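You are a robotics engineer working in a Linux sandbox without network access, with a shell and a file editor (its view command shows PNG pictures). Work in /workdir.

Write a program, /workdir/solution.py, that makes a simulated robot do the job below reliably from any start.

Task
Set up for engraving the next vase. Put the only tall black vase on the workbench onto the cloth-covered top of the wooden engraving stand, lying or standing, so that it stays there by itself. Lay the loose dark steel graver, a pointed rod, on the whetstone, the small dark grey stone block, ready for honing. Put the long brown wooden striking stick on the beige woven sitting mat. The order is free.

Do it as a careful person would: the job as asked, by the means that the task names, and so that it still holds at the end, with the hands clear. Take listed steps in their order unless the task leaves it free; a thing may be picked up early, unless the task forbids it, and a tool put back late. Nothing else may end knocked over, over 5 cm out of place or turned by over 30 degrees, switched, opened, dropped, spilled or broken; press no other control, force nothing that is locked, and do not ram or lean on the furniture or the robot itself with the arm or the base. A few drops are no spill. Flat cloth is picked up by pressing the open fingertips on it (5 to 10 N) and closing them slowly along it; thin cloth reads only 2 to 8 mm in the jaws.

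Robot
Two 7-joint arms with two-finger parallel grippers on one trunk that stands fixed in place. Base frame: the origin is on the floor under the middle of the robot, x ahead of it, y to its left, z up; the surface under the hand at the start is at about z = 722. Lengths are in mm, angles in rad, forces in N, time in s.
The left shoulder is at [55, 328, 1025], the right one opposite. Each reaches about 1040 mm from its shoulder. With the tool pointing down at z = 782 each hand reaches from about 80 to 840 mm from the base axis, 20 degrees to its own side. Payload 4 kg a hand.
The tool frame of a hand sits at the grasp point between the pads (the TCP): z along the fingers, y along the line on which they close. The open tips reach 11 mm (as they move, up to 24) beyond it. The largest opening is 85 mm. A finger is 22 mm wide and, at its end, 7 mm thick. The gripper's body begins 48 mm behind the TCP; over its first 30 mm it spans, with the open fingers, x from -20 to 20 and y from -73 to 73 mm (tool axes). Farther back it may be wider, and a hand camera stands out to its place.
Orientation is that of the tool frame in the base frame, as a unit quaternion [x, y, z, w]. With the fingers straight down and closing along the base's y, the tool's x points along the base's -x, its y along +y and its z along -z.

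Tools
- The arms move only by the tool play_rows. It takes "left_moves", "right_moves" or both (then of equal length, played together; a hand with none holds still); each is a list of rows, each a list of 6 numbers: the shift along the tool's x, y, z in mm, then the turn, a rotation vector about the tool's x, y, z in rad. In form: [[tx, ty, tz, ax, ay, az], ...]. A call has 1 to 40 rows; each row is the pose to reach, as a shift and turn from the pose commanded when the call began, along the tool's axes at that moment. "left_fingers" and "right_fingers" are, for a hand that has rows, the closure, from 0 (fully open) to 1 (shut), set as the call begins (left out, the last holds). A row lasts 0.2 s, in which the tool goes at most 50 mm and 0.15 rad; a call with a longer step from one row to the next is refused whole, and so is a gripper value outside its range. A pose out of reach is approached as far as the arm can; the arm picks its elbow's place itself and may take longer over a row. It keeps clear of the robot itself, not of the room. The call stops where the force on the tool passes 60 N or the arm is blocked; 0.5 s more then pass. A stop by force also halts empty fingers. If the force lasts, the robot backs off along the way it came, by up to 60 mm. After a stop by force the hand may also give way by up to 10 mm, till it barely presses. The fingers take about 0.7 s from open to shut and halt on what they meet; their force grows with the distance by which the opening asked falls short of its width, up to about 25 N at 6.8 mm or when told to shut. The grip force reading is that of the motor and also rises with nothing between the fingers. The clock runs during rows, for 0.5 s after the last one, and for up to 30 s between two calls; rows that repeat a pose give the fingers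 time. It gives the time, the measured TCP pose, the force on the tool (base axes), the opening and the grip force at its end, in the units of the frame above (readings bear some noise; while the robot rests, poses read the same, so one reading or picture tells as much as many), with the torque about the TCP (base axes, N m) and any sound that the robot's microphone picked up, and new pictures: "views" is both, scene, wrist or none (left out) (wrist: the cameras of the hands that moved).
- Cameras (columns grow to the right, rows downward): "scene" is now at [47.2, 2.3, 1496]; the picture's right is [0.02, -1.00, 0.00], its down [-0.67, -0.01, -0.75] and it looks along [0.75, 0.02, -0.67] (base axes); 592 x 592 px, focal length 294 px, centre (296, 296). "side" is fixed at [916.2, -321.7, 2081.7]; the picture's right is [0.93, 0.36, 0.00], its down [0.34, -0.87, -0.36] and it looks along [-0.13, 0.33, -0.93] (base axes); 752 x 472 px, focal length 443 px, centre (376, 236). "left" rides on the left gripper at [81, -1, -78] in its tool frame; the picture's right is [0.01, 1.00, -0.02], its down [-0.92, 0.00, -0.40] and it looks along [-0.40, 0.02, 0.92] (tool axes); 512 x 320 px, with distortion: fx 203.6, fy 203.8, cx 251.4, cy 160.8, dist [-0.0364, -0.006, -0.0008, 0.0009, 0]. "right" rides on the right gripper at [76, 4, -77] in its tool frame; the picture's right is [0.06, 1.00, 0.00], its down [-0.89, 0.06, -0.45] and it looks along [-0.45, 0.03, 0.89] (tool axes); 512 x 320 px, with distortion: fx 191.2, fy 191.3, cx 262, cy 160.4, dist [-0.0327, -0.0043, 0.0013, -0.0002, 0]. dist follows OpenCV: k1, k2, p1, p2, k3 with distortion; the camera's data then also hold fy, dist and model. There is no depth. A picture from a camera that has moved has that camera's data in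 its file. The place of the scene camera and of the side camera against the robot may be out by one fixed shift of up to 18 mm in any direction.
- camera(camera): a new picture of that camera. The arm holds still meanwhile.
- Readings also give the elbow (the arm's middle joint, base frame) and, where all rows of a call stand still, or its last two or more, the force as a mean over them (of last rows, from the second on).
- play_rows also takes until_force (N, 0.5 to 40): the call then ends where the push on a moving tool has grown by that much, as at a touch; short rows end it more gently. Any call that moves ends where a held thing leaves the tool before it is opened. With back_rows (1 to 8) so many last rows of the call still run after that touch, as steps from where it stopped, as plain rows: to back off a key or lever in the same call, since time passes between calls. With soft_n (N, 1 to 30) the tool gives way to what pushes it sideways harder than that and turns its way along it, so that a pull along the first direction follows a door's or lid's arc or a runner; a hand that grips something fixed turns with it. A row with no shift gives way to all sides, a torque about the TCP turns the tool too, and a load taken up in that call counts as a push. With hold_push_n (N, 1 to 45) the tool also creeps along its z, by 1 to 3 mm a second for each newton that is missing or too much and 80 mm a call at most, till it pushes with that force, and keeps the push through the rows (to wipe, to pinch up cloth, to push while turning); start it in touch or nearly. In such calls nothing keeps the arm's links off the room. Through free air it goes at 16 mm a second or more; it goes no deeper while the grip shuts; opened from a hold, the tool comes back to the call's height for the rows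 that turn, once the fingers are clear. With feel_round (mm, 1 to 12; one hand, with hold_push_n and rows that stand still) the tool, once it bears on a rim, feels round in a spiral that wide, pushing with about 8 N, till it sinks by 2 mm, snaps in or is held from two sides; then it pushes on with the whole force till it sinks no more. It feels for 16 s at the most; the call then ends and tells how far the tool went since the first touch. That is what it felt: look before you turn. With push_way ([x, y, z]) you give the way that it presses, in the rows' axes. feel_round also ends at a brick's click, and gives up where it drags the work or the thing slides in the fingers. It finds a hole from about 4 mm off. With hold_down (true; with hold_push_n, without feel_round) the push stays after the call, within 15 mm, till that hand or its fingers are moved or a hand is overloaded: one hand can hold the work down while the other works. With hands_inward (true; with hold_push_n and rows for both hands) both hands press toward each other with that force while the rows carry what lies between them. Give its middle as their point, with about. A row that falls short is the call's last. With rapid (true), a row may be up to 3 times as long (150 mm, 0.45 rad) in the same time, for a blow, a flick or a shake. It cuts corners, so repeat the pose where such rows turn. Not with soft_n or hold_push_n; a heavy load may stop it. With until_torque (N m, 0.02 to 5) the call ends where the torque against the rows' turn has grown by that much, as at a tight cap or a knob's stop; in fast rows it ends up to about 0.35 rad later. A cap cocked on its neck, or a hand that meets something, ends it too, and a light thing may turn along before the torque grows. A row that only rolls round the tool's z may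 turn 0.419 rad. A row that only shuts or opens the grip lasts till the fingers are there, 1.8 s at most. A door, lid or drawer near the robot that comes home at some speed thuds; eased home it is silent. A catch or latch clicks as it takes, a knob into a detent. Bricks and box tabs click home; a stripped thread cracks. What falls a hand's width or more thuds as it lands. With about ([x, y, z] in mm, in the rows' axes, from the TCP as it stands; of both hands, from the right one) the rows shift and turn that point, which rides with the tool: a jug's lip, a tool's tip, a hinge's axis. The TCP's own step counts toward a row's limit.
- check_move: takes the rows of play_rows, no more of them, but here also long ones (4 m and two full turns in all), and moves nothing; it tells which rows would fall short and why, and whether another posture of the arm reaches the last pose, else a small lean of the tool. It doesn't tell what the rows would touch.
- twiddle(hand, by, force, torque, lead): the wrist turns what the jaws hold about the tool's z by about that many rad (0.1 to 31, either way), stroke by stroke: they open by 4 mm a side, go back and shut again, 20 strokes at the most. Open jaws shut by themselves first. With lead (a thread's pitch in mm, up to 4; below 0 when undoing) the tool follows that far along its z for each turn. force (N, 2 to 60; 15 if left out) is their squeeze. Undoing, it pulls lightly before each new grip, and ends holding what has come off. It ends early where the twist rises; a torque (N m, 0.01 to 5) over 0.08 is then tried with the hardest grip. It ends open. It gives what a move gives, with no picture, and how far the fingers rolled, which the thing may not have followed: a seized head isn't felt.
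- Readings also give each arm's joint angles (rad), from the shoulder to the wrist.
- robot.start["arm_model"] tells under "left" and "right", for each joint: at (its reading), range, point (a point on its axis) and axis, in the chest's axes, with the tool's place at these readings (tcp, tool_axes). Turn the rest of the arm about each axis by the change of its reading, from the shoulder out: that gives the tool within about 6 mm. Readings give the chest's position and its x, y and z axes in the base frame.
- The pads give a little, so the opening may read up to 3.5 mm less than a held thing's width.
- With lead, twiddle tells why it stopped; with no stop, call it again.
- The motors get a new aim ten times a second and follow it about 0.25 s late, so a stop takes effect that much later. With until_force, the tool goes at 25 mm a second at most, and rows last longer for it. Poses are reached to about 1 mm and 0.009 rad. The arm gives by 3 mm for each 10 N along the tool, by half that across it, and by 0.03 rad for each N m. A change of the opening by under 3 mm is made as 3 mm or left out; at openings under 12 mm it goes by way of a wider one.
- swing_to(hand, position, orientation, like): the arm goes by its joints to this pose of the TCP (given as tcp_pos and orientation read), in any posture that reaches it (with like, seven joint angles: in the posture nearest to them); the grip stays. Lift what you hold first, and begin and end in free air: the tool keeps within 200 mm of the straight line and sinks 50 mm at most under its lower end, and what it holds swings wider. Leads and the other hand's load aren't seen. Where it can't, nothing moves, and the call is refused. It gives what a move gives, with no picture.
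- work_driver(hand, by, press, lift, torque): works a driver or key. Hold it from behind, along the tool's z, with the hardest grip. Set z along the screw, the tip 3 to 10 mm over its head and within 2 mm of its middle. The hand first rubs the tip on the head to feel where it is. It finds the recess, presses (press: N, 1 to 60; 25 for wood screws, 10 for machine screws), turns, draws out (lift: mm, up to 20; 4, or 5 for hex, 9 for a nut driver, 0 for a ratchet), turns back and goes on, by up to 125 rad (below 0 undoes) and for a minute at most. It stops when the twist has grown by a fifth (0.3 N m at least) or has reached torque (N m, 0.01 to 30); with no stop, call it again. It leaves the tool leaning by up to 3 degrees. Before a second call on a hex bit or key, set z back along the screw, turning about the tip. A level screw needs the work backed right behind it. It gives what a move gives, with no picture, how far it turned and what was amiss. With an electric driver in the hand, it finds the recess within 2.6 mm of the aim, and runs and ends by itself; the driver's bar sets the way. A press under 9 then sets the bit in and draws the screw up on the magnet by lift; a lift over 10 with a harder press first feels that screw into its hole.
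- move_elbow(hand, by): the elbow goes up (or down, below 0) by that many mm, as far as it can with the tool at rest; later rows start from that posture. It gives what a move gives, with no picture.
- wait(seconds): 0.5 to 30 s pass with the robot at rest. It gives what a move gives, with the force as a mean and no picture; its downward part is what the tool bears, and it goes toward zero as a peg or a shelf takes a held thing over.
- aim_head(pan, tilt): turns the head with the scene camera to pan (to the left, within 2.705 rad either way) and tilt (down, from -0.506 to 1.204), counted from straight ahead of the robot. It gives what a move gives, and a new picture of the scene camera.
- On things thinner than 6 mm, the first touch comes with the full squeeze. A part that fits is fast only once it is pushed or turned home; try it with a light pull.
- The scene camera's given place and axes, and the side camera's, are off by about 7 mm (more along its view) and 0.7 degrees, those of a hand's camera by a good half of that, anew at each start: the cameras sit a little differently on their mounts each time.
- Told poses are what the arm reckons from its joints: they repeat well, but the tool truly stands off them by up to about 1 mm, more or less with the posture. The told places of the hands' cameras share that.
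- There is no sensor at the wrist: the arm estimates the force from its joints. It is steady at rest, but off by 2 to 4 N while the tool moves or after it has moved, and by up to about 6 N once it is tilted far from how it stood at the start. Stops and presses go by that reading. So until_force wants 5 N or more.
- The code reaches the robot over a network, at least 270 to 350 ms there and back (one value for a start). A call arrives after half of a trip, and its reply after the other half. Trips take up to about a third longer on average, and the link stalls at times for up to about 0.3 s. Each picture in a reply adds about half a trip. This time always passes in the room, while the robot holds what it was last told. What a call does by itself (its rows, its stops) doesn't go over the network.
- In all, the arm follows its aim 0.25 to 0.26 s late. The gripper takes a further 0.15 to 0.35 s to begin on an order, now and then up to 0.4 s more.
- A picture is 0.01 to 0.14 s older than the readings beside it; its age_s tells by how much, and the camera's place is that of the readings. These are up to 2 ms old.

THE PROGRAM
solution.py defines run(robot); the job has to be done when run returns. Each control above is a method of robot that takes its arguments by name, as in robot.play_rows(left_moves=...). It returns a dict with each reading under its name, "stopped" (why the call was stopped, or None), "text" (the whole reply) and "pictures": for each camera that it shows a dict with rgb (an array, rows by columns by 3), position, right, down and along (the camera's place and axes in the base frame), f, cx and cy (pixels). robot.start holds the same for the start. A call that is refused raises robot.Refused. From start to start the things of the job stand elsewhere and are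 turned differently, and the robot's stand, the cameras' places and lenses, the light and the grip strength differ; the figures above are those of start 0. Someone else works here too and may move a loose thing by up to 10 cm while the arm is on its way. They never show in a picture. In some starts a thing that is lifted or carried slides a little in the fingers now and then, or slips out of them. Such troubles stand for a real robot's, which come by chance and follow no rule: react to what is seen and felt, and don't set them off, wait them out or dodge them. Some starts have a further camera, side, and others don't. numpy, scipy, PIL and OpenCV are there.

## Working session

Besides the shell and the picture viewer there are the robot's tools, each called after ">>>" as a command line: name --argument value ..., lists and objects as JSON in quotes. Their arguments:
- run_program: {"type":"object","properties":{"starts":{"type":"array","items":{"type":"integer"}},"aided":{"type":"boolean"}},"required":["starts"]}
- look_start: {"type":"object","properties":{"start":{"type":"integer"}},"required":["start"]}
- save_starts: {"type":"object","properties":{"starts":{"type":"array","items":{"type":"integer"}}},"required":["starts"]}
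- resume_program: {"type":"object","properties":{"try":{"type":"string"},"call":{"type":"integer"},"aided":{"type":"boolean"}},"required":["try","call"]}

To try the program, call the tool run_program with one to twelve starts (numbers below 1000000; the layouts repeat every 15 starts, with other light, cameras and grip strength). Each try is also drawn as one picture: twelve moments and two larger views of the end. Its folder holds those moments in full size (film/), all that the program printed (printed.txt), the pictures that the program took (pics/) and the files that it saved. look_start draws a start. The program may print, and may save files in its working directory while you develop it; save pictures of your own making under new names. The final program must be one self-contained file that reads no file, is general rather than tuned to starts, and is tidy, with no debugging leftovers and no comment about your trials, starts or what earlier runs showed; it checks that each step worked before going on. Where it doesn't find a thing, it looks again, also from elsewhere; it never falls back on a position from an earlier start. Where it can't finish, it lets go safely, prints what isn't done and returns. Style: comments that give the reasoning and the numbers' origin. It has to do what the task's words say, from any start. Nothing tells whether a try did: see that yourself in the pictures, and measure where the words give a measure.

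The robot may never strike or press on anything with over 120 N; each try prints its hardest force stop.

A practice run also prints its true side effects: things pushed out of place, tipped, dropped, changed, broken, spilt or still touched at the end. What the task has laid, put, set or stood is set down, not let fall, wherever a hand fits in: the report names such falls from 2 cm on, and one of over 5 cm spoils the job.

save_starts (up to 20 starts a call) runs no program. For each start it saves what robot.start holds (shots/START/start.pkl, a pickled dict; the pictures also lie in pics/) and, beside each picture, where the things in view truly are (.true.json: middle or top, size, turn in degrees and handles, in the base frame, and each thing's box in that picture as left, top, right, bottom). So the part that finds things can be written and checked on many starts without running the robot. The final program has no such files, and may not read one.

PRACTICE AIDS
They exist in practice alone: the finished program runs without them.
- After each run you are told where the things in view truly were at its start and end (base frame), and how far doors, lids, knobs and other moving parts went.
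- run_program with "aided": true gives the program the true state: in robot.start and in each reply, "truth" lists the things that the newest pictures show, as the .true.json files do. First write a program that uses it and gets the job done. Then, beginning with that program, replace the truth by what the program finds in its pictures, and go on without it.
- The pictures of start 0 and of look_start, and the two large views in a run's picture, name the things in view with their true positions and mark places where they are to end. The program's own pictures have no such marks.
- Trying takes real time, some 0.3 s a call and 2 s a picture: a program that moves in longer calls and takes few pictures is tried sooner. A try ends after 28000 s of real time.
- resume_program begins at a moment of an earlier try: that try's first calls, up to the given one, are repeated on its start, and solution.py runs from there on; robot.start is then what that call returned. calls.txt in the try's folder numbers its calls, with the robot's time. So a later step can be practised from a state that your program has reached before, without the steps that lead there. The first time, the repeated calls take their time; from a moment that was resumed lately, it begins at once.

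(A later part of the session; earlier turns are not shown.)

```bash
cd /workdir && ls -la . dev runs && cat dev/a_motion.py
```

```text
.:
total 56
drwxr-xr-x  7 agent agent  4096 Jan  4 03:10 .
drwxr-xr-x 22 root  root   4096 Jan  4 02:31 ..
drwxr-xr-x  2 agent agent  4096 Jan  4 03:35 dev
drwxr-xr-x  2 agent agent  4096 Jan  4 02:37 pics
drwxr-xr-x  6 agent agent  4096 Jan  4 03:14 runs
drwxr-xr-x 22 agent agent  4096 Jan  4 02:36 shots
-rw-r--r--  1 agent agent 23359 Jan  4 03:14 solution.py
drwxr-xr-x  3 agent agent  4096 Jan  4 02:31 start0

dev:
total 112
drwxr-xr-x 2 agent agent  4096 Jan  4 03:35 .
drwxr-xr-x 7 agent agent  4096 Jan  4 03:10 ..
-rw-r--r-- 1 agent agent 21125 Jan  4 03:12 a_motion.py
-rw-r--r-- 1 agent agent   521 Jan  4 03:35 b_stub.py
-rw-r--r-- 1 agent agent  2529 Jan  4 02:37 base0.py
-rw-r--r-- 1 agent agent 21809 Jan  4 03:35 c_job.py
-rw-r--r-- 1 agent agent   665 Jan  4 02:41 cam.py
-rw-r--r-- 1 agent agent  1819 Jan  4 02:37 ex1.py
-rw-r--r-- 1 agent agent  2070 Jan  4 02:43 ex2.py
-rw-r--r-- 1 agent agent  2088 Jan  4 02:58 ex3.py
-rw-r--r-- 1 agent agent  2234 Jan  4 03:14 ex4.py
-rw-r--r-- 1 agent agent  1471 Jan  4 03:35 fake.py
-rw-r--r-- 1 agent agent   982 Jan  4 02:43 kin0.py
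-rw-r--r-- 1 agent agent  1167 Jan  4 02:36 summ.py
-rw-r--r-- 1 agent agent  1146 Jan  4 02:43 t1.py
-rw-r--r-- 1 agent agent  1869 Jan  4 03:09 t2.py
-rw-r--r-- 1 agent agent   574 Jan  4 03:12 t3.py
-rw-r--r-- 1 agent agent  2345 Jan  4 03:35 z_log.py

runs:
total 24
drwxr-xr-x 6 agent agent 4096 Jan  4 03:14 .
drwxr-xr-x 7 agent agent 4096 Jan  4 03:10 ..
drwxr-xr-x 4 agent agent 4096 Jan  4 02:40 002_start2
drwxr-xr-x 4 agent agent 4096 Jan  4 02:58 003_start2
drwxr-xr-x 4 agent agent 4096 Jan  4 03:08 004_start2
drwxr-xr-x 4 agent agent 4096 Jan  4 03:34 005_start2
"""Set up the engraver's bench: vase on the stand, stick on the mat, graver on the whetstone.

Lengths are in mm, angles in rad and forces in N, all in the robot's base frame.

The head camera finds the things, a hand camera measures each again just before it is
touched, and heights are found by touch. Every motion is first played through on a model of
the arm, for reach, clearance and the load on the shoulder. Each of the three jobs is a loop
of looking and acting that ends only when a picture shows the thing in its place.
"""
import itertools
from collections import namedtuple

import cv2
import numpy as np
from scipy.spatial import cKDTree
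from scipy.spatial.transform import Rotation

UP = np.array([0.0, 0.0, 1.0])

# From the robot's description.
NOMINAL_BENCH = 722.0   # good to about 1 cm; serves only until the bench has been touched
FULL_OPENING = 85.0
TIP = 24.0              # how far the nearly shut fingertips reach beyond the TCP
FINGER = 11.0           # half a finger's width


class Trouble(Exception):
    """A step did not go as planned; the job looks again and plans anew."""


# ---------------------------------------------------------------- geometry

def unit(v):
    return np.asarray(v, float) / np.linalg.norm(v)


def way(angle):
    """The level direction with this bearing."""
    return np.array([np.cos(angle), np.sin(angle), 0.0])


def bearing(v):
    return float(np.arctan2(v[1], v[0]))


def level_distance(a, b):
    return float(np.hypot(a[0] - b[0], a[1] - b[1]))


def wrap(angle, period=2 * np.pi):
    return (angle + period / 2) % period - period / 2


def turn(rotation_vector):
    return Rotation.from_rotvec(rotation_vector).as_matrix()


def turn_of(matrix):
    return Rotation.from_matrix(matrix).as_rotvec()


def pointing(heading, pitch):
    """Tool axes for fingers that point `pitch` below level, jaws level and camera on top."""
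    z = way(heading) * np.cos(pitch) - UP * np.sin(pitch)
    x = way(heading) * np.sin(pitch) + UP * np.cos(pitch)
    return np.column_stack([x, np.cross(z, x), z])


def chain(a, b, spacing=12.0):
    """Points along the line from a to b."""
    return np.linspace(a, b, int(np.linalg.norm(np.subtract(b, a)) / spacing) + 2)


class Pose(namedtuple("Pose", "p R")):
    """A place and the three axes (columns of R)."""

    def shifted(self, by):
        return Pose(self.p + by, self.R)

    def raised(self, by):
        return self.shifted(UP * by)

    def backed(self, by):
        return self.shifted(-self.R[:, 2] * by)

    def gap(self, other):
        """Distance and angle to another pose."""
        return np.linalg.norm(other.p - self.p), np.linalg.norm(turn_of(self.R.T @ other.R))

    def towards(self, other, part):
        return Pose(self.p + (other.p - self.p) * part,
                    self.R @ turn(turn_of(self.R.T @ other.R) * part))

    def carried(self, source, target):
        """Where this grip ends when the thing in it goes from `source` to `target`."""
        spin = turn(UP * (target.yaw - source.yaw))
        return Pose(target.p + spin @ (self.p - source.p), spin @ self.R)


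class Thing(namedtuple("Thing", "p yaw scale score", defaults=(0.0, 1.0, 0.0))):
    """A thing as seen: the middle of its underside, its bearing, its size against the model's."""

    def place(self, own_points):
        return self.p + self.scale * np.asarray(own_points, float) @ turn(UP * self.yaw).T

    def own(self, points):
        return (points - self.p) @ turn(UP * self.yaw) / self.scale


# ---------------------------------------------------------------- the things' shapes
# Dimensions of the things themselves, in their own axes (x along, y across, z up).

# The vase as (height, radius): foot, tapering body, shoulder, neck, ring, neck, crown.
VASE = np.array([(0, 45), (12, 43), (28, 27), (120, 37), (225, 46), (245, 44), (262, 32),
                 (285, 21), (305, 20), (320, 27), (335, 20), (362, 22), (385, 33), (402, 48)], float)
NECK = 350.0            # between ring and crown: the crown's flare hangs in the jaws if they slip
NECK_WIDTHS = (34, 58)  # jaw readings on the 40 mm neck, up to where its flare begins to bear

# The stand's x runs uphill along the groove in its top, from the middle of the part of the top
# that lies behind the cord.
TOP_HEIGHT, TOP_SLOPE = 340.0, 0.096
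CLOTH = np.array([(140, -92), (140, 126), (-20, 95), (-160, 72), (-285, 48), (-280, -95),
                  (-235, -114), (-160, -102), (0, -100), (90, -105)], float)
CORD = -140.0           # where the cord crosses the middle of the top

MAT = np.array([(128, -255), (132, 257), (-122, 278), (-133, -277)], float)
MAT_THICKNESS = 3.0

# Long things as (x, half width, height), thick end first.
STICK = np.array([(-136, 22, 32), (-40, 21, 31), (40, 15, 25), (136, 14, 24)], float)
GRAVER = np.array([(-62, 5.5, 11), (25, 5, 10), (62, 1, 6)], float)
STONE = np.array([(-48, 24, 18), (48, 24, 18)], float)
# Centres of mass of these outlines.
STICK_BALANCE, GRAVER_BALANCE = -25.0, -11.0


def top_point(stand, x, y=0.0):
    return stand.place([x, y, TOP_HEIGHT + TOP_SLOPE * x])


def balls(points, radius):
    """Rows of (x, y, z, radius): the form in which all bodies are checked for clearance."""
    points = np.atleast_2d(points)
    return np.column_stack([points, np.broadcast_to(radius, len(points))])


def stand_balls(stand):
    parts = [chain((-265, y * 0.75 - 25, 298), (120, y, 335)) for y in range(-88, 115, 22)]
    for side in (-1, 1):
        parts.append(chain((-180, side * 118, 0), (-180, side * 60, 280)))
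        parts.append(chain((110, side * 120, 0), (105, side * 75, 310)))
    parts += [chain((x, -95, 85), (x, 95, 85)) for x in (-180, 110)]             # cross braces
    parts += [chain((-175, 60, 285), (-175, 235, 285)), chain((40, 60, 305), (40, 210, 305))]  # pegs
    parts.append(chain((-118, -88, 300), (-90, -60, 70)))                        # hanging cord
    return balls(stand.place(np.vstack(parts)), 21.0)


def vase_balls(foot, axis=UP):
    heights = np.arange(30.0, 390.0, 25.0)
    radii = np.max([np.interp(heights + d, *VASE.T) for d in (-25, 0, 25)], axis=0)
    return balls(foot + heights[:, None] * axis, radii)


def rod_balls(thing, shape):
    end = shape[-1, 0] - shape[0, 1] / 2
    xs = np.linspace(-end, end, 11)
    half, height = (np.interp(xs, shape[:, 0], shape[:, i]) for i in (1, 2))
    return balls(thing.place(np.column_stack([xs, 0 * xs, height / 2])), half * thing.scale)


def hand_balls(opening):
    """The hand in tool axes; the first four balls are the fingers."""
    half = opening / 2
    pairs = [(0, half + 3, 8, 12), (0, half + 9, -18, 15), (0, half / 2 + 32, -52, 21),
             (0, 20, -68, 21), (60, 27, -155, 32)]
    middle = [(0, 0, -108, 39), (0, 0, -145, 41), (0, 0, -195, 46), (0, 0, -250, 46), (82, 0, -85, 30)]
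    return np.array([(x, s * y, z, r) for x, y, z, r in pairs for s in (-1, 1)] + middle, float)


def to_base(pose, body):
    return balls(pose.p + body[:, :3] @ pose.R.T, body[:, 3])


def to_tool(pose, body):
    return balls((body[:, :3] - pose.p) @ pose.R, body[:, 3])


class Room:
    """The bench's height and the bodies that an arm has to keep clear of."""

    def __init__(self):
        self.bench = NOMINAL_BENCH
        self.bodies = {}

    def put(self, name, body):
        if body is None or not len(body):
            self.bodies.pop(name, None)
        else:
            self.bodies[name] = (cKDTree(body[:, :3]), body[:, 3])

    def clearance(self, body, ignore=()):
        least = np.inf
        for name, (tree, radii) in self.bodies.items():
            if name not in ignore:
                distance, nearest = tree.query(body[:, :3])
                least = min(least, (distance - radii[nearest] - body[:, 3]).min())
        return least


# ---------------------------------------------------------------- an arm

# One straight piece of a planned motion: where it ends, the jaws' opening, the body held (in
# tool axes) and its weight, and the names of the things that the hand is meant to touch.
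Leg = namedtuple("Leg", "pose opening held weight ignore", defaults=(FULL_OPENING, None, 0.0, ()))


class Arm:
    """One arm: its kinematic model, planning on that model, and the calls that move it."""

    # Link masses (kg) of a 7-joint arm of this size, with gripper, and where they sit along
    # the upper arm (0 to 1), the forearm (1 to 2) and the hand (2 to 3).
    MASSES = np.array([1.16, 1.16, 0.93, 0.68, 0.68, 0.5, 1.0])
    MASS_PLACES = np.array([0.24, 0.78, 1.24, 1.87, 2.15, 2.44, 2.70])
    # The shoulder of such an arm gives out at 35 N m, and then the whole arm sinks. The
    # stretched arm alone takes 31 of these, so it is this that limits the reach with the vase.
    SHOULDER_LIMIT = 33.8

    def __init__(self, robot, side, room):
        self.robot, self.side, self.room = robot, side, room
        self.reading = robot.start
        model = robot.start["arm_model"][side]
        chest = Pose(np.array(robot.start["chest position"]), np.array(robot.start["chest axes"]).T)
        self.model_at = np.array(model["at"])
        self.limits = np.array(model["range"])
        self.points = chest.p + np.array(model["point"]) @ chest.R.T
        self.axes = np.array([unit(chest.R @ axis) for axis in model["axis"]])
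        self.tool = Pose(chest.p + chest.R @ model["tcp"], chest.R @ np.array(model["tool_axes"]).T)
        # With all joints at zero the arm points straight up and its axes run z, y, z, y, z, y, z.
        self.upright, joints, axes = self.forward(np.zeros(7))
        self.signs = np.sign(axes.sum(axis=1))
        self.shoulder = np.array([*joints[0, :2], joints[1, 2]])
        self.upper, self.fore, self.hand = np.diff([*joints[1::2, 2], self.upright.p[2]])
        self.outward = np.sign(self.shoulder[1])

    # ---- readings

    @property
    def pose(self):
        return Pose(np.array(self.reading[self.side + "_tcp_pos"], float),
                    Rotation.from_quat(self.reading[self.side + "_orientation"]).as_matrix())

    @property
    def joints(self):
        return np.array(self.reading[self.side + "_joint angles"], float)

    @property
    def opening(self):
        return float(self.reading[self.side + "_gripper_width"])

    @property
    def load(self):
        """The downward force on the tool."""
        return -float(self.reading[self.side + "_ft_force"][2])

    # ---- the model

    def forward(self, q):
        """The tool's pose, and each joint's place and axis."""
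        spins = turn(self.axes * (q - self.model_at)[:, None])
        R, shift = np.eye(3), np.zeros(3)
        joints, axes = np.empty((7, 3)), np.empty((7, 3))
        for i in range(7):
            joints[i], axes[i] = R @ self.points[i] + shift, R @ self.axes[i]
            R = R @ spins[i]
            shift = joints[i] - R @ self.points[i]
        return Pose(R @ self.tool.p + shift, R @ self.tool.R), joints, axes

    def spare_reach(self, pose):
        """How much farther the wrist could go before the elbow is straight."""
        return self.upper + self.fore - np.linalg.norm(pose.backed(self.hand).p - self.shoulder)

    def heading(self, point):
        return bearing(point - self.shoulder)

    def solve(self, q, pose):
        """The joints for a pose near that of q, by least joint motion as in play_rows; or None."""
        for _ in range(8):
            now, joints, axes = self.forward(q)
            # 300 mm a radian, the hand's length, puts turns on the scale of shifts.
            error = np.r_[pose.p - now.p, 300 * turn_of(pose.R @ now.R.T)]
            if np.linalg.norm(error) < 0.7:
                return q
            jacobian = np.vstack([np.cross(axes, now.p - joints).T, 300 * axes.T])
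            step = jacobian.T @ np.linalg.solve(jacobian @ jacobian.T + 10 * np.eye(6), error)
            q = np.clip(q + step * min(1.0, 0.3 / np.abs(step).max()), *self.limits.T)
        return None

    def slack(self, q):
        """The least distance of a joint from its stops; a straight elbow is not counted."""
        room = np.abs(self.limits - q[:, None])
        room[3, 0] = np.inf
        return room.min()

    def postures(self, pose, swivels=(0.0, 0.45, -0.45, 0.9, -0.9)):
        """Joint angles for a pose, with the elbow up and then swung outward or inward."""
        line = pose.backed(self.hand).p - self.shoulder
        span = np.linalg.norm(line)
        along = (span ** 2 + self.upper ** 2 - self.fore ** 2) / (2 * span)
        if abs(along) >= self.upper:
            return
        left = unit(np.cross(UP, line))
        for swivel in swivels:
            out = np.cross(line / span, left) * np.cos(swivel) + left * np.sin(swivel) * self.outward
            elbow = line / span * along + out * np.sqrt(self.upper ** 2 - along ** 2)
            found = []
            for shoulder_flip, wrist_flip in itertools.product((1, -1), repeat=2):
                angles = [bearing(elbow * shoulder_flip), np.arccos(elbow[2] / self.upper) * shoulder_flip]
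                fore = Rotation.from_euler("ZY", angles).inv().apply(unit(line - elbow))
                angles += [bearing(fore), np.arccos(np.clip(fore[2], -1, 1))]
                rest = turn(UP * angles[0]) @ Rotation.from_euler("YZY", angles[1:]).as_matrix()
                rest = rest.T @ pose.R @ self.upright.R.T
                angles += [bearing(rest[:, 2] * wrist_flip), np.arccos(np.clip(rest[2, 2], -1, 1)) * wrist_flip]
                angles.append(bearing(Rotation.from_euler("ZY", angles[4:]).inv().apply(rest[:, 0])))
                found.append(np.array(angles) * self.signs)
            # Of the four mirror solutions the two with the least twist leave most room to move.
            for q in sorted(found, key=lambda q: np.sum(q[::2] ** 2))[:2]:
                q = self.solve(q, pose) if self.slack(q) > 0.1 else None
                if q is not None and self.slack(q) > 0.1:
                    yield q

    def body(self, q, opening):
        pose, joints, _ = self.forward(q)
        links = np.vstack([np.linspace(joints[1], joints[3], 7), np.linspace(joints[3], joints[5], 7)])
        return np.vstack([to_base(pose, hand_balls(opening)), balls(links, 54.0)])

    def clearance(self, q, leg):
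        """The least distance of the arm, and of what it holds, from the room."""
        body = self.body(q, leg.opening)
        # Only the fingers may come down to the bench.
        if (body[4:, 2] - body[4:, 3]).min() < self.room.bench + 3:
            return -np.inf
        least = self.room.clearance(body, (*leg.ignore, self.side))
        if leg.held is not None:
            held = to_base(self.forward(q)[0], leg.held)
            least = min(least, self.room.clearance(held, (*leg.ignore, self.side)))
        return least

    def shoulder_torque(self, q, weight):
        pose, joints, axes = self.forward(q)
        levers = (np.vstack([joints[1::2], pose.p]) - joints[1]) @ np.cross(axes[1], UP) / 1000
        return abs(9.81 * self.MASSES @ np.interp(self.MASS_PLACES, range(4), levers) + weight * levers[3])

    # ---- planning

    def rehearse(self, q, legs, margin):
        """Whether the legs can be played from the posture q, `margin` clear of the room."""
        start = self.forward(q)[0]
        for leg in legs:
            distance, angle = start.gap(leg.pose)
            steps = int(max(distance / 20, angle / 0.08)) + 1
            for i in range(1, steps + 1):
                q = self.solve(q, start.towards(leg.pose, i / steps))
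                if (q is None or self.slack(q) < 0.06 or self.clearance(q, leg) < margin
                        or self.shoulder_torque(q, leg.weight) > self.SHOULDER_LIMIT):
                    return False
            start = leg.pose
        return True

    def plan(self, legs, margin):
        """A posture at the first leg's pose from which all the legs can be played, or None."""
        for leg in legs:
            if self.spare_reach(leg.pose) < 1:
                return None
        for leg in legs:
            hand = hand_balls(leg.opening)
            hand = to_base(leg.pose, hand if leg.held is None else np.vstack([hand, leg.held]))
            if self.room.clearance(hand, (*leg.ignore, self.side)) < margin:
                return None
        return next((q for q in self.postures(legs[0].pose) if self.rehearse(q, legs, margin)), None)

    def route(self, goal):
        """Postures to pass on a way by the joints to `goal` that is clear of the room."""
        start, leg = self.joints, Leg(None, self.opening)
        lowest = min(self.room.bench + 90, *(self.forward(q)[0].p[2] - 10 for q in (start, goal)))
        margin = min(35.0, *(self.clearance(q, leg) - 3 for q in (start, goal)))

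        def clear(a, b):
            return all(self.clearance(q, leg) >= margin and self.forward(q)[0].p[2] >= lowest
                       for q in np.linspace(a, b, int(np.abs(b - a).max() / 0.04) + 2))

        if clear(start, goal):
            return [goal]
        # Detours round the midway posture, mostly with the shoulder raised; the shortest first.
        detours = np.random.default_rng(0).normal(0, 0.45, (250, 7)) - [0, 0.3, 0, 0, 0, 0, 0]
        for detour in sorted(detours * [1, 1, 0.6, 1, 0.4, 1, 0.2], key=np.linalg.norm):
            via = np.clip((start + goal) / 2 + detour, self.limits[:, 0] + 0.2, self.limits[:, 1] - 0.2)
            if self.clearance(via, leg) >= margin and clear(start, via) and clear(via, goal):
                return [via, goal]
        raise Trouble(f"no clear way for the {self.side} arm")

    # ---- moving

    def call(self, control, **arguments):
        """Runs a control and tells why it stopped, if it did."""
        try:
            self.reading = getattr(self.robot, control)(**arguments)
        except self.robot.Refused as refusal:
            raise Trouble(f"{control} was refused: {refusal}") from None
        self.room.put(self.side, self.body(self.joints, self.opening))
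        return self.reading["stopped"]

    def play(self, rows, **options):
        return self.call("play_rows", **{self.side + "_moves": np.asarray(rows, float).tolist()}, **options)

    def rest(self, seconds):
        self.call("wait", seconds=seconds)

    def fingers(self, opening):
        self.play([np.zeros(6)], **{self.side + "_fingers": float(np.clip(1 - opening / FULL_OPENING, 0, 1))})

    def rows(self, pose, speed, eased=True):
        """Rows along the straight line to a pose, at this mean speed in mm/s."""
        now = self.pose
        whole = np.r_[now.R.T @ (pose.p - now.p), turn_of(now.R.T @ pose.R)]
        # A row lasts 0.2 s, and its limits make a radian worth 333 mm. Easing in and out raises
        # the top speed by pi / 2, which at 150 mm/s is still within a row's 50 mm.
        length = max(np.linalg.norm(whole[:3]), 333 * np.linalg.norm(whole[3:]))
        parts = np.linspace(0, 1, int(np.clip(np.ceil(length / (0.2 * speed)), 2, 40)) + 1)[1:]
        return np.outer((1 - np.cos(np.pi * parts)) / 2 if eased else parts, whole)

    def confirm(self, pose, stopped):
        if stopped:
            raise Trouble(f"the {self.side} arm stopped: {stopped}")
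        if self.pose.gap(pose)[0] > 4:   # a loaded arm lags
            self.rest(1.0)
        distance, angle = self.pose.gap(pose)
        if distance > 10 or angle > 0.08:
            raise Trouble(f"the {self.side} hand ended {distance:.0f} mm and {angle:.2f} rad off its aim")

    def move(self, pose, speed=150.0, **options):
        self.confirm(pose, self.play(self.rows(pose, speed), **options))

    def feel(self, pose, force, speed=15.0):
        """Goes slowly toward a pose; tells whether something was touched on the way."""
        return self.play(self.rows(pose, speed, eased=False), until_force=force) is not None

    def swing(self, start, goal):
        """Goes by the joints, in pieces well within swing_to's bounds of 200 mm aside, 50 down."""
        track = np.array([self.forward(q)[0].p for q in np.linspace(start, goal, 11)])
        aside = np.linalg.norm(track - np.linspace(track[0], track[-1], 11), axis=1).max()
        if aside > 120 or track[:, 2].min() < min(track[0, 2], track[-1, 2]) - 25:
            self.swing(start, (start + goal) / 2)
            self.swing((start + goal) / 2, goal)
            return
        pose = self.forward(goal)[0]
        self.confirm(pose, self.call("swing_to", hand=self.side, position=pose.p.tolist(), like=goal.tolist(),
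                                     orientation=Rotation.from_matrix(pose.R).as_quat().tolist()))

    def travel(self, goal):
        if np.abs(goal - self.joints).max() > 0.03:
            for q in self.route(goal):
                self.swing(self.joints, q)

    def park(self):
        """Out to the side, pointing down: clear of the work, the other arm and the head's view."""
        heading = 1.15 * self.outward
        pose = Pose(self.shoulder + way(heading) * 340 + UP * 130, pointing(heading, np.pi / 2))
        if self.pose.gap(pose)[0] > 15 or self.pose.gap(pose)[1] > 0.1:
            self.travel(next(self.postures(pose)))
```

```bash
cd /workdir && cat dev/c_job.py
```

```text
# ---------------------------------------------------------------- the job

Plan = namedtuple("Plan", "arm posture legs")

CARRY = 60.0            # carrying height: low, in case of a slip, yet over the 35 mm of small things
VASE_SPOTS = [(x, y) for x in (-65, -85, -110) for y in (50, -56)]
ROUNDS = 10             # of looking and acting, for each of the three jobs


def first(plans):
    return next((plan for plan in plans if plan), None)


def checked(arm, legs, margin):
    posture = arm.plan(legs, margin)
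    return None if posture is None else Plan(arm, posture, legs)


def finger_depth(R, opening):
    """How far the fingers' lowest corner lies under the TCP."""
    return -TIP * R[2, 2] + FINGER * abs(R[2, 0]) + (opening / 2 + 7) * abs(R[2, 1])


class Job:
    def __init__(self, robot):
        self.robot = robot
        self.room = Room()
        self.arms = [Arm(robot, side, self.room) for side in ("right", "left")]
        for arm in self.arms:
            self.room.put(arm.side, arm.body(arm.joints, arm.opening))
        head = robot.start["pictures"]["scene"]["position"]
        self.room.put("head", np.vstack([balls(chain((0, 0, 900), (0, 0, head[2])), 45.0), balls(head, 70.0)]))
        self.eyes = Eyes(robot, self.room, self.arms)
        self.things = {}
        self.vase_weight = 11.0     # a brass vase of this size, on the heavy side, until it is weighed
        self.way_out = None         # the arm that is among the things, and the poses that lead back

    def nearest_arms(self, point):
        return sorted(self.arms, key=lambda arm: level_distance(arm.shoulder, point))

    # ---- looking

    def note(self, name, thing):
        self.things[name] = thing
        shapes = {"stick": STICK, "stone": STONE}
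        if name == "stand":
            self.room.put(name, stand_balls(thing))
        elif name == "vase":
            self.room.put(name, vase_balls(thing.p, self.vase_axis(thing.p)))
        elif name in shapes:
            self.room.put(name, rod_balls(thing, shapes[name]))
        return thing

    def park(self):
        for arm in sorted(self.arms, key=lambda arm: -arm.pose.p[0]):
            arm.park()

    def survey(self, *names):
        self.park()
        view = self.eyes.view("scene")
        for name in names:
            thing = self.eyes.find(name, view, self.things)
            if thing is None:
                raise Trouble(f"the {name} was not found")
            self.note(name, thing)

    def look(self, arm, name, held=None):
        """Measures a thing anew with a hand's camera."""
        thing = self.eyes.find(name, self.eyes.view(arm.side, held), self.things, near=self.things[name])
        if thing is None:
            raise Trouble(f"the {arm.side} hand's camera does not show the {name}")
        return self.note(name, thing)

    def look_from_above(self, name, point, distances):
        """Takes the nearest hand that can to where its camera looks down on a point."""
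        def plans():
            for distance, arm, pitch, skew in itertools.product(
                    distances, self.nearest_arms(point), (0.75, 0.55, 1.0, 0.35, 1.3), (0, 0.3, -0.3)):
                # The camera sits 80 mm above and behind the TCP and looks 0.42 rad further down.
                heading = arm.heading(point) + skew
                R, sight = pointing(heading, pitch), pointing(heading, pitch + 0.2)[:, 2]
                yield checked(arm, [Leg(Pose(point - sight * distance - R @ [80, 0, -78], R))], 35)
        plan = first(plans())
        if plan is None:
            raise Trouble(f"no hand gets a close view of the {name}")
        self.begin(plan)
        self.look(plan.arm, name)
        return plan.arm

    # ---- moving among the things

    def begin(self, plan):
        """Brings the plan's arm to its first pose, with the other one out of the way."""
        for arm in self.arms:
            if arm is not plan.arm:
                arm.park()
        plan.arm.travel(plan.posture)
        if abs(plan.arm.opening - plan.legs[0].opening) > 3:
            plan.arm.fingers(plan.legs[0].opening)

    def approach(self, name, planner):
        """Goes to just before a thing and looks at it, till it is where the plan takes it to be."""
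        plan = planner(self.things[name])
        for _ in range(5):
            if plan is None:
                raise Trouble(f"no arm can get at the {name}")
            self.begin(plan)
            arm, before = plan.arm, self.things[name]
            now = self.look(arm, name)
            plan = planner(now)
            if plan and plan.arm is arm and level_distance(before.p, now.p) < 35:
                distance, angle = arm.pose.gap(plan.legs[0].pose)
                if distance < 50 and angle < 0.3 and arm.rehearse(arm.joints, plan.legs, 2):
                    arm.move(plan.legs[0].pose)
                    if abs(arm.opening - plan.legs[0].opening) > 3:
                        arm.fingers(plan.legs[0].opening)
                    if level_distance(self.look(arm, name).p, now.p) < 8:
                        self.note(name, now)
                        return plan
                    plan = planner(self.things[name])
        raise Trouble(f"the {name} is not seen in the same place twice")

    def take(self, plan, widths):
        """Goes in along the plan's second leg and grips."""
        arm = plan.arm
        self.way_out = (arm, [plan.legs[0].pose])
        if arm.feel(plan.legs[1].pose, 8, speed=25):
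            raise Trouble("the hand met something on its way in")
        self.grip(arm, widths)

    def grip(self, arm, widths):
        arm.fingers(0)
        if not widths[0] <= arm.opening <= widths[1]:
            raise Trouble(f"the jaws closed to {arm.opening:.0f} mm")

    def carry(self, arm, poses, widths, speed):
        for pose in poses:
            self.way_out[1].append(arm.pose)
            arm.move(pose, speed)
            if arm.opening < widths[0]:
                raise Trouble("the thing slipped out of the fingers")

    def set_down(self, arm, pose, force):
        """Lowers what is held, from just above its place, until it bears; then lets it go."""
        if not arm.feel(pose.raised(-15), force):
            raise Trouble("nothing was felt under the thing")
        self.release(arm)

    def release(self, arm):
        # A little at first, so that the thing settles while the pads still guard it.
        width = arm.opening
        arm.fingers(width + 7)
        arm.fingers(min(FULL_OPENING, 2 * width + 14))

    def leave(self, arm, pose):
        self.way_out = (arm, [pose])
        arm.move(pose, 60)
        self.way_out = None

    def recover(self):
        pass

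    # ---- the bench

    def touch_bench(self):
        """Finds the bench's height with the shut fingertips, on the middle of the mat."""
        spot = self.things["mat"].p * [1, 1, 0] + UP * (NOMINAL_BENCH + TIP)

        def plan_for(arm):
            pose = Pose(spot, pointing(arm.heading(spot), np.pi / 2))
            return checked(arm, [Leg(pose.raised(100), 0), Leg(pose.raised(30), 0), Leg(pose, 0)], 30)
        plan = first(map(plan_for, self.nearest_arms(spot)))
        if plan is None:
            raise Trouble("no arm reaches the mat")
        self.begin(plan)
        arm, (high, low, level) = plan.arm, (leg.pose for leg in plan.legs)
        self.way_out = (arm, [high])
        arm.move(low)
        if not arm.feel(level.raised(-25), 6):
            raise Trouble("the bench was not felt")
        self.room.bench = arm.pose.p[2] - TIP - MAT_THICKNESS
        self.leave(arm, high)

    # ---- the vase

    def vase_lean(self, foot):
        """The turn from upright of a vase that stands here: on the stand it leans with the top."""
        if foot[2] < self.room.bench + TOP_HEIGHT / 2:
            return np.eye(3)
        return turn(-TOP_SLOPE * way(self.things["stand"].yaw + np.pi / 2))

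    def vase_axis(self, foot):
        return self.vase_lean(foot) @ UP

    def plan_vase_carry(self, arm, vase, target):
        """Takes the neck from the side with a level hand, and stands the vase on `target`."""
        lean, neck = self.vase_lean(target), UP * NECK * vase.scale
        for skew, end_skew in sorted(itertools.product((0, 0.35, -0.35, 0.7, -0.7, 1.0, -1.0), repeat=2),
                                     key=lambda skews: np.hypot(*skews)):
            # The neck 5 mm beyond the TCP is in the pads' middle and keeps the crown off the camera.
            grip = Pose(vase.p + neck, pointing(arm.heading(vase.p) + skew, 0)).backed(5)
            end = Pose(target + lean @ neck, lean @ pointing(arm.heading(target) + end_skew, 0)).backed(5)
            held = dict(opening=45, held=to_tool(grip, vase_balls(vase.p)), weight=self.vase_weight)
            height = end.p[2] + CARRY
            plan = checked(arm, [
                Leg(grip.backed(125)), Leg(grip, ignore=["vase"]),
                Leg(grip.raised(height - grip.p[2]), **held, ignore=["vase", "stone", "stick"]),
                Leg(end.raised(CARRY), **held, ignore=["vase"]),
                Leg(end, **held, ignore=["vase", "stand"]),
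                Leg(end.backed(105), ignore=["vase"])], 15)
            if plan:
                return plan
        return None

    def plan_vase(self, vase):
        stand, mat = self.things["stand"], self.things["mat"]
        stops = [mat.place([x, y, MAT_THICKNESS]) for x in (-50, 0, 50) for y in range(-180, 181, 45)]
        stops.sort(key=lambda stop: level_distance(stop, vase.p))
        for spot in VASE_SPOTS:
            target = top_point(stand, *spot)
            taker, giver = self.nearest_arms(target)
            plan = first(self.plan_vase_carry(arm, vase, target) for arm in (taker, giver))
            # Where no arm bears the vase at both ends, one stands it on the mat for the other.
            plan = plan or first(self.plan_vase_carry(giver, vase, stop) for stop in stops
                                 if self.plan_vase_carry(taker, vase._replace(p=stop), target))
            if plan:
                return plan
        return None

    def vase_round(self):
        self.survey("vase")
        if self.things["vase"].p[2] > self.room.bench + TOP_HEIGHT / 2:
            return True
        plan = self.approach("vase", self.plan_vase)
        arm, (_, grip, high, above, end, away) = plan.arm, (leg.pose for leg in plan.legs)
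        empty = arm.load
        self.take(plan, NECK_WIDTHS)
        self.carry(arm, [grip.raised(15)], NECK_WIDTHS, 20)
        arm.rest(0.5)
        print("weight", arm.load - empty, arm.opening)
        self.carry(arm, [high, above, end.raised(30)], NECK_WIDTHS, 100)
        self.set_down(arm, end, 9)
        self.note("vase", self.things["vase"]._replace(p=end.backed(-5).p - end.R[:, 0] * NECK))
        self.leave(arm, away)
        return False

    # ---- the stick

    def stick_grips(self, stick, offsets):
        """Grips across the stick, at these distances along it, the squarest and steepest first."""
        choices = itertools.product(enumerate(offsets), np.radians([90, 75, 60, 50, 42, 34, 27, 21, 17]),
                                    (0, 0.2, -0.2), (0, 0.17, -0.17, 0.35, -0.35), (0, np.pi))
        for (_, offset), pitch, lean, skew, sense in sorted(
                choices, key=lambda c: 0.5 * c[0][0] - np.sin(c[1]) + 2 * abs(c[2]) + 4 * abs(c[3])):
            heading = stick.yaw + sense + skew
            R = turn(way(heading) * lean) @ pointing(heading, pitch)
            grip = Pose(stick.place([offset, 0, 0]) + UP * (finger_depth(R, 75) + 4), R)
            if all(arm.spare_reach(grip) < 2 for arm in self.arms):
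                continue
            # A flat hand must not come down on the part of the stick that lies under its palm.
            if self.room.clearance(to_base(grip, hand_balls(75)[6:]), ("left", "right")) > 0:
                yield grip

    def stick_legs(self, stick, grip):
        """The way in to a grip, and what to tell the later legs about the stick in the jaws."""
        legs = [Leg(grip.backed(55).raised(45), 75), Leg(grip, 75, ignore=["stick"])]
        return legs, dict(opening=40, held=to_tool(grip, rod_balls(stick, STICK)), weight=2.0, ignore=["stick"])

    def plan_stick_carry(self, stick, margin):
        """Takes the stick near its balance point and lays it along the mat."""
        mat = self.things["mat"]
        for grip in self.stick_grips(stick, STICK_BALANCE + np.array([0, -20, 20, -40, 40])):
            legs, held = self.stick_legs(stick, grip)
            legs.append(Leg(grip.raised(CARRY), 40, ignore=["stick"]))
            for arm in self.nearest_arms(grip.p):
                if not checked(arm, legs, margin):
                    continue
                # The mat is 260 mm deep: turned by up to 0.6 rad the stick still lies wholly on it.
                for skew, y, sense in itertools.product((0, 0.3, -0.3, 0.6, -0.6), (0, -60, 60), (1, -1)):
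                    laid = Thing(mat.place([-5, y, MAT_THICKNESS]), mat.yaw + sense * np.pi / 2 + skew)
                    if abs(wrap(laid.yaw - stick.yaw)) > 2.2:
                        continue
                    end = grip.carried(stick, laid)
                    # First out from beside the stand, then across in front of it.
                    out = mat.place([-5, min(mat.own(stick.p)[1], -200), 0])
                    for part in (0.5, 0.0, 1.0):
                        via = grip.carried(stick, Thing(out, stick.yaw + part * wrap(laid.yaw - stick.yaw)))
                        plan = checked(arm, legs + [
                            Leg(via.raised(CARRY), **held), Leg(end.raised(CARRY), **held), Leg(end, **held),
                            Leg(end.backed(50).raised(50), ignore=["stick"])], margin)
                        if plan:
                            return plan
        return None

    def plan_stick_draw(self, stick, margin):
        """Takes a far stick by whatever part can be gripped and draws it nearer, end on."""
        offsets = sorted(range(-132, 133, 22), key=lambda x: abs(x - STICK_BALANCE))
        for grip in self.stick_grips(stick, offsets):
            legs, held = self.stick_legs(stick, grip)
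            for arm in self.nearest_arms(grip.p):
                if not checked(arm, legs, margin):
                    continue
                # At 880 mm from the shoulder the hand can come down on the stick at 60 degrees.
                for reach, aside, part in itertools.product((880, 920), (0, 0.05, -0.05, 0.1, -0.1), (1.0, 0.5, 0.0)):
                    heading = arm.heading(stick.p) + aside
                    drawn = Thing(arm.shoulder * [1, 1, 0] + way(heading) * reach + UP * stick.p[2],
                                  stick.yaw + part * wrap(heading - stick.yaw, np.pi), stick.scale)
                    if self.room.clearance(rod_balls(drawn, STICK), ("stick", "left", "right")) < 70:
                        continue
                    end = grip.carried(stick, drawn)
                    plan = checked(arm, legs + [
                        Leg(grip.raised(8), 40, weight=2.0, ignore=["stick"]), Leg(end.raised(8), **held), Leg(end, **held),
                        Leg(end.backed(50).raised(50), ignore=["stick"])], margin)
                    if plan:
                        return plan
        return None

    def plan_stick_rake(self, stick, margin):
        """Lays the shut fingertips on a stick that cannot be gripped, and rakes one end nearer."""
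        for beyond, offset, arm in itertools.product((1.3, 0.6, 0.0, -0.3, -0.6), (105, 80, 50, 0), self.nearest_arms(stick.p)):
            for x in sorted((offset, -offset), key=lambda x: level_distance(arm.shoulder, stick.place([x, 0, 0]))):
                half, height = (np.interp(x, STICK[:, 0], STICK[:, i]) for i in (1, 2))
                far_side = -np.sign(stick.own(arm.shoulder)[1])
                spot = stick.place([x, far_side * half * beyond, height])
                heading = arm.heading(spot)
                for pitch in np.radians([50, 42, 35, 29, 24, 20, 16]):
                    R = pointing(heading, pitch)
                    on = Pose(spot - R @ [-FINGER, 0, TIP], R)
                    end = on.shifted(-way(heading) * (60 + 0.7 * offset))
                    plan = checked(arm, [
                        Leg(on.backed(40).raised(40), 0), Leg(on.raised(15), 0, ignore=["stick"]),
                        Leg(on.raised(-4), 0, ignore=["stick"]), Leg(end, 0, ignore=["stick"]),
                        Leg(end.raised(70), 0, ignore=["stick"])], margin)
                    if plan:
                        return plan
        return None

    def plan_stick(self, stick):
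        return first(planner(stick, margin) for margin in (15, 6)
                     for planner in (self.plan_stick_carry, self.plan_stick_draw, self.plan_stick_rake))

    def rake(self, plan):
        arm, (start, above, on, end, away) = plan.arm, (leg.pose for leg in plan.legs)
        self.way_out = (arm, [start])
        arm.move(above, 60)
        if not arm.feel(on.raised(-10), 5, speed=10):
            raise Trouble("the fingertips missed the stick")
        end = end.raised(arm.pose.p[2] - end.p[2])
        stopped = arm.play(arm.rows(end, 30), hold_push_n=8, push_way=(arm.pose.R.T @ -UP).tolist())
        print('rake', stopped, arm.reading['text'])
        self.leave(arm, arm.pose.raised(70))

    def stick_round(self):
        self.survey("mat", "stick")
        stick, mat = self.things["stick"], self.things["mat"]
        ends = mat.own(stick.place(STICK[[0, -1]] * [1, 0, 0]))
        if (np.abs(ends[:, :2]) < np.abs(MAT).min(axis=0)).all():
            return True
        self.look_from_above("stick", stick.p, (330, 420, 520))
        plan = self.approach("stick", self.plan_stick)
        print('stick plan', plan.arm.side, len(plan.legs))
        if plan.legs[0].opening == 0:
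            self.rake(plan)
            return False
        *poses, end, away = (leg.pose for leg in plan.legs[2:])
        self.take(plan, (18, 55))
        self.carry(plan.arm, poses, (18, 55), 100)
        self.set_down(plan.arm, end, 7)
        self.leave(plan.arm, away)
        self.room.put("stick", to_base(end, plan.legs[-2].held))
        return False

    # ---- the graver

    def graver_ends(self, graver, grip):
        """Where the hand can be with the graver along the stone, its balance point on the middle."""
        stone = self.things["stone"]
        for skew in (0, 0.25, -0.25):
            for yaw in sorted(stone.yaw + skew + np.array([0, np.pi]), key=lambda yaw: abs(wrap(yaw - graver.yaw))):
                middle = stone.place([0, 0, STONE[0, 2]]) - way(yaw) * GRAVER_BALANCE
                yield grip.carried(graver, Thing(middle, yaw))

    def laying_legs(self, end):
        return [Leg(end.raised(CARRY), 10), Leg(end, 10, ignore=["stone"]), Leg(end.raised(80), 35, ignore=["stone"])]

    def plan_graver(self, graver):
        for pitch, arm, sense in itertools.product(np.radians([90, 78, 102, 65, 115]), self.nearest_arms(self.things["stone"].p), (0, np.pi)):
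            R = pointing(graver.yaw + sense, pitch)
            grip = Pose(graver.place([GRAVER_BALANCE, 0, 0]) + UP * (finger_depth(R, 0) + 1), R)
            legs = [Leg(grip.raised(70), 45), Leg(grip, 45, ignore=["stone"]), Leg(grip.raised(CARRY + STONE[0, 2]), 10, ignore=["stone"])]
            plan = first(checked(arm, legs + self.laying_legs(end), 10) for end in self.graver_ends(graver, grip))
            if plan:
                return plan
        return None

    def graver_round(self):
        self.survey("stone", "graver")
        graver, stone = self.things["graver"], self.things["stone"]
        balance = stone.own(graver.place([GRAVER_BALANCE, 0, 0]))
        if (np.abs(balance[:2]) < np.abs(STONE[0, :2])).all():
            return True
        plan = self.approach("graver", self.plan_graver)
        graver = self.things["graver"]
        arm, (start, grip, high, above, end, away) = plan.arm, (leg.pose for leg in plan.legs)
        self.way_out = (arm, [start])
        arm.move(grip.raised(15), 80)
        # The rod is only 11 mm thick: feel for the bench, and close just clear of it.
        if not arm.feel(grip.raised(-10), 6, speed=10):
            raise Trouble("the bench was not felt beside the graver")
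        print('graver touch', arm.pose.p[2] - self.room.bench)
        arm.move(arm.pose.raised(3.5))
        self.grip(arm, (4, 16))
        print('graver grip', arm.pose.p[2] - self.room.bench, arm.opening, arm.load)
        self.carry(arm, [high, above], (4, 16), 120)
        self.look(arm, "stone", held=to_tool(grip, rod_balls(graver, GRAVER)))
        end = next((end for end in sorted(self.graver_ends(graver, grip), key=lambda e: e.gap(end)[1] > 1.6)
                    if arm.rehearse(arm.joints, self.laying_legs(end), 5)), None)
        if end is None:
            raise Trouble("the stone is out of this hand's reach")
        self.carry(arm, [end.raised(CARRY), end.raised(15)], (4, 16), 100)
        self.set_down(arm, end, 5)
        self.leave(arm, end.raised(80))
        self.look(arm, "graver")
        return False

    # ---- all of it

    def run(self):
        self.survey("mat", "stand", "vase")
        self.touch_bench()
        self.survey("mat", "stand", "vase", "stick", "stone")
        self.look_from_above("stand", top_point(self.things["stand"], -50), (330, 400))
        for step in (self.vase_round, self.stick_round, self.graver_round):
            for _ in range(5):
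                try:
                    if step():
                        break
                except Trouble as trouble:
                    print("TROUBLE", trouble)
                    return
        self.park()


def run(robot):
    Job(robot).run()
```

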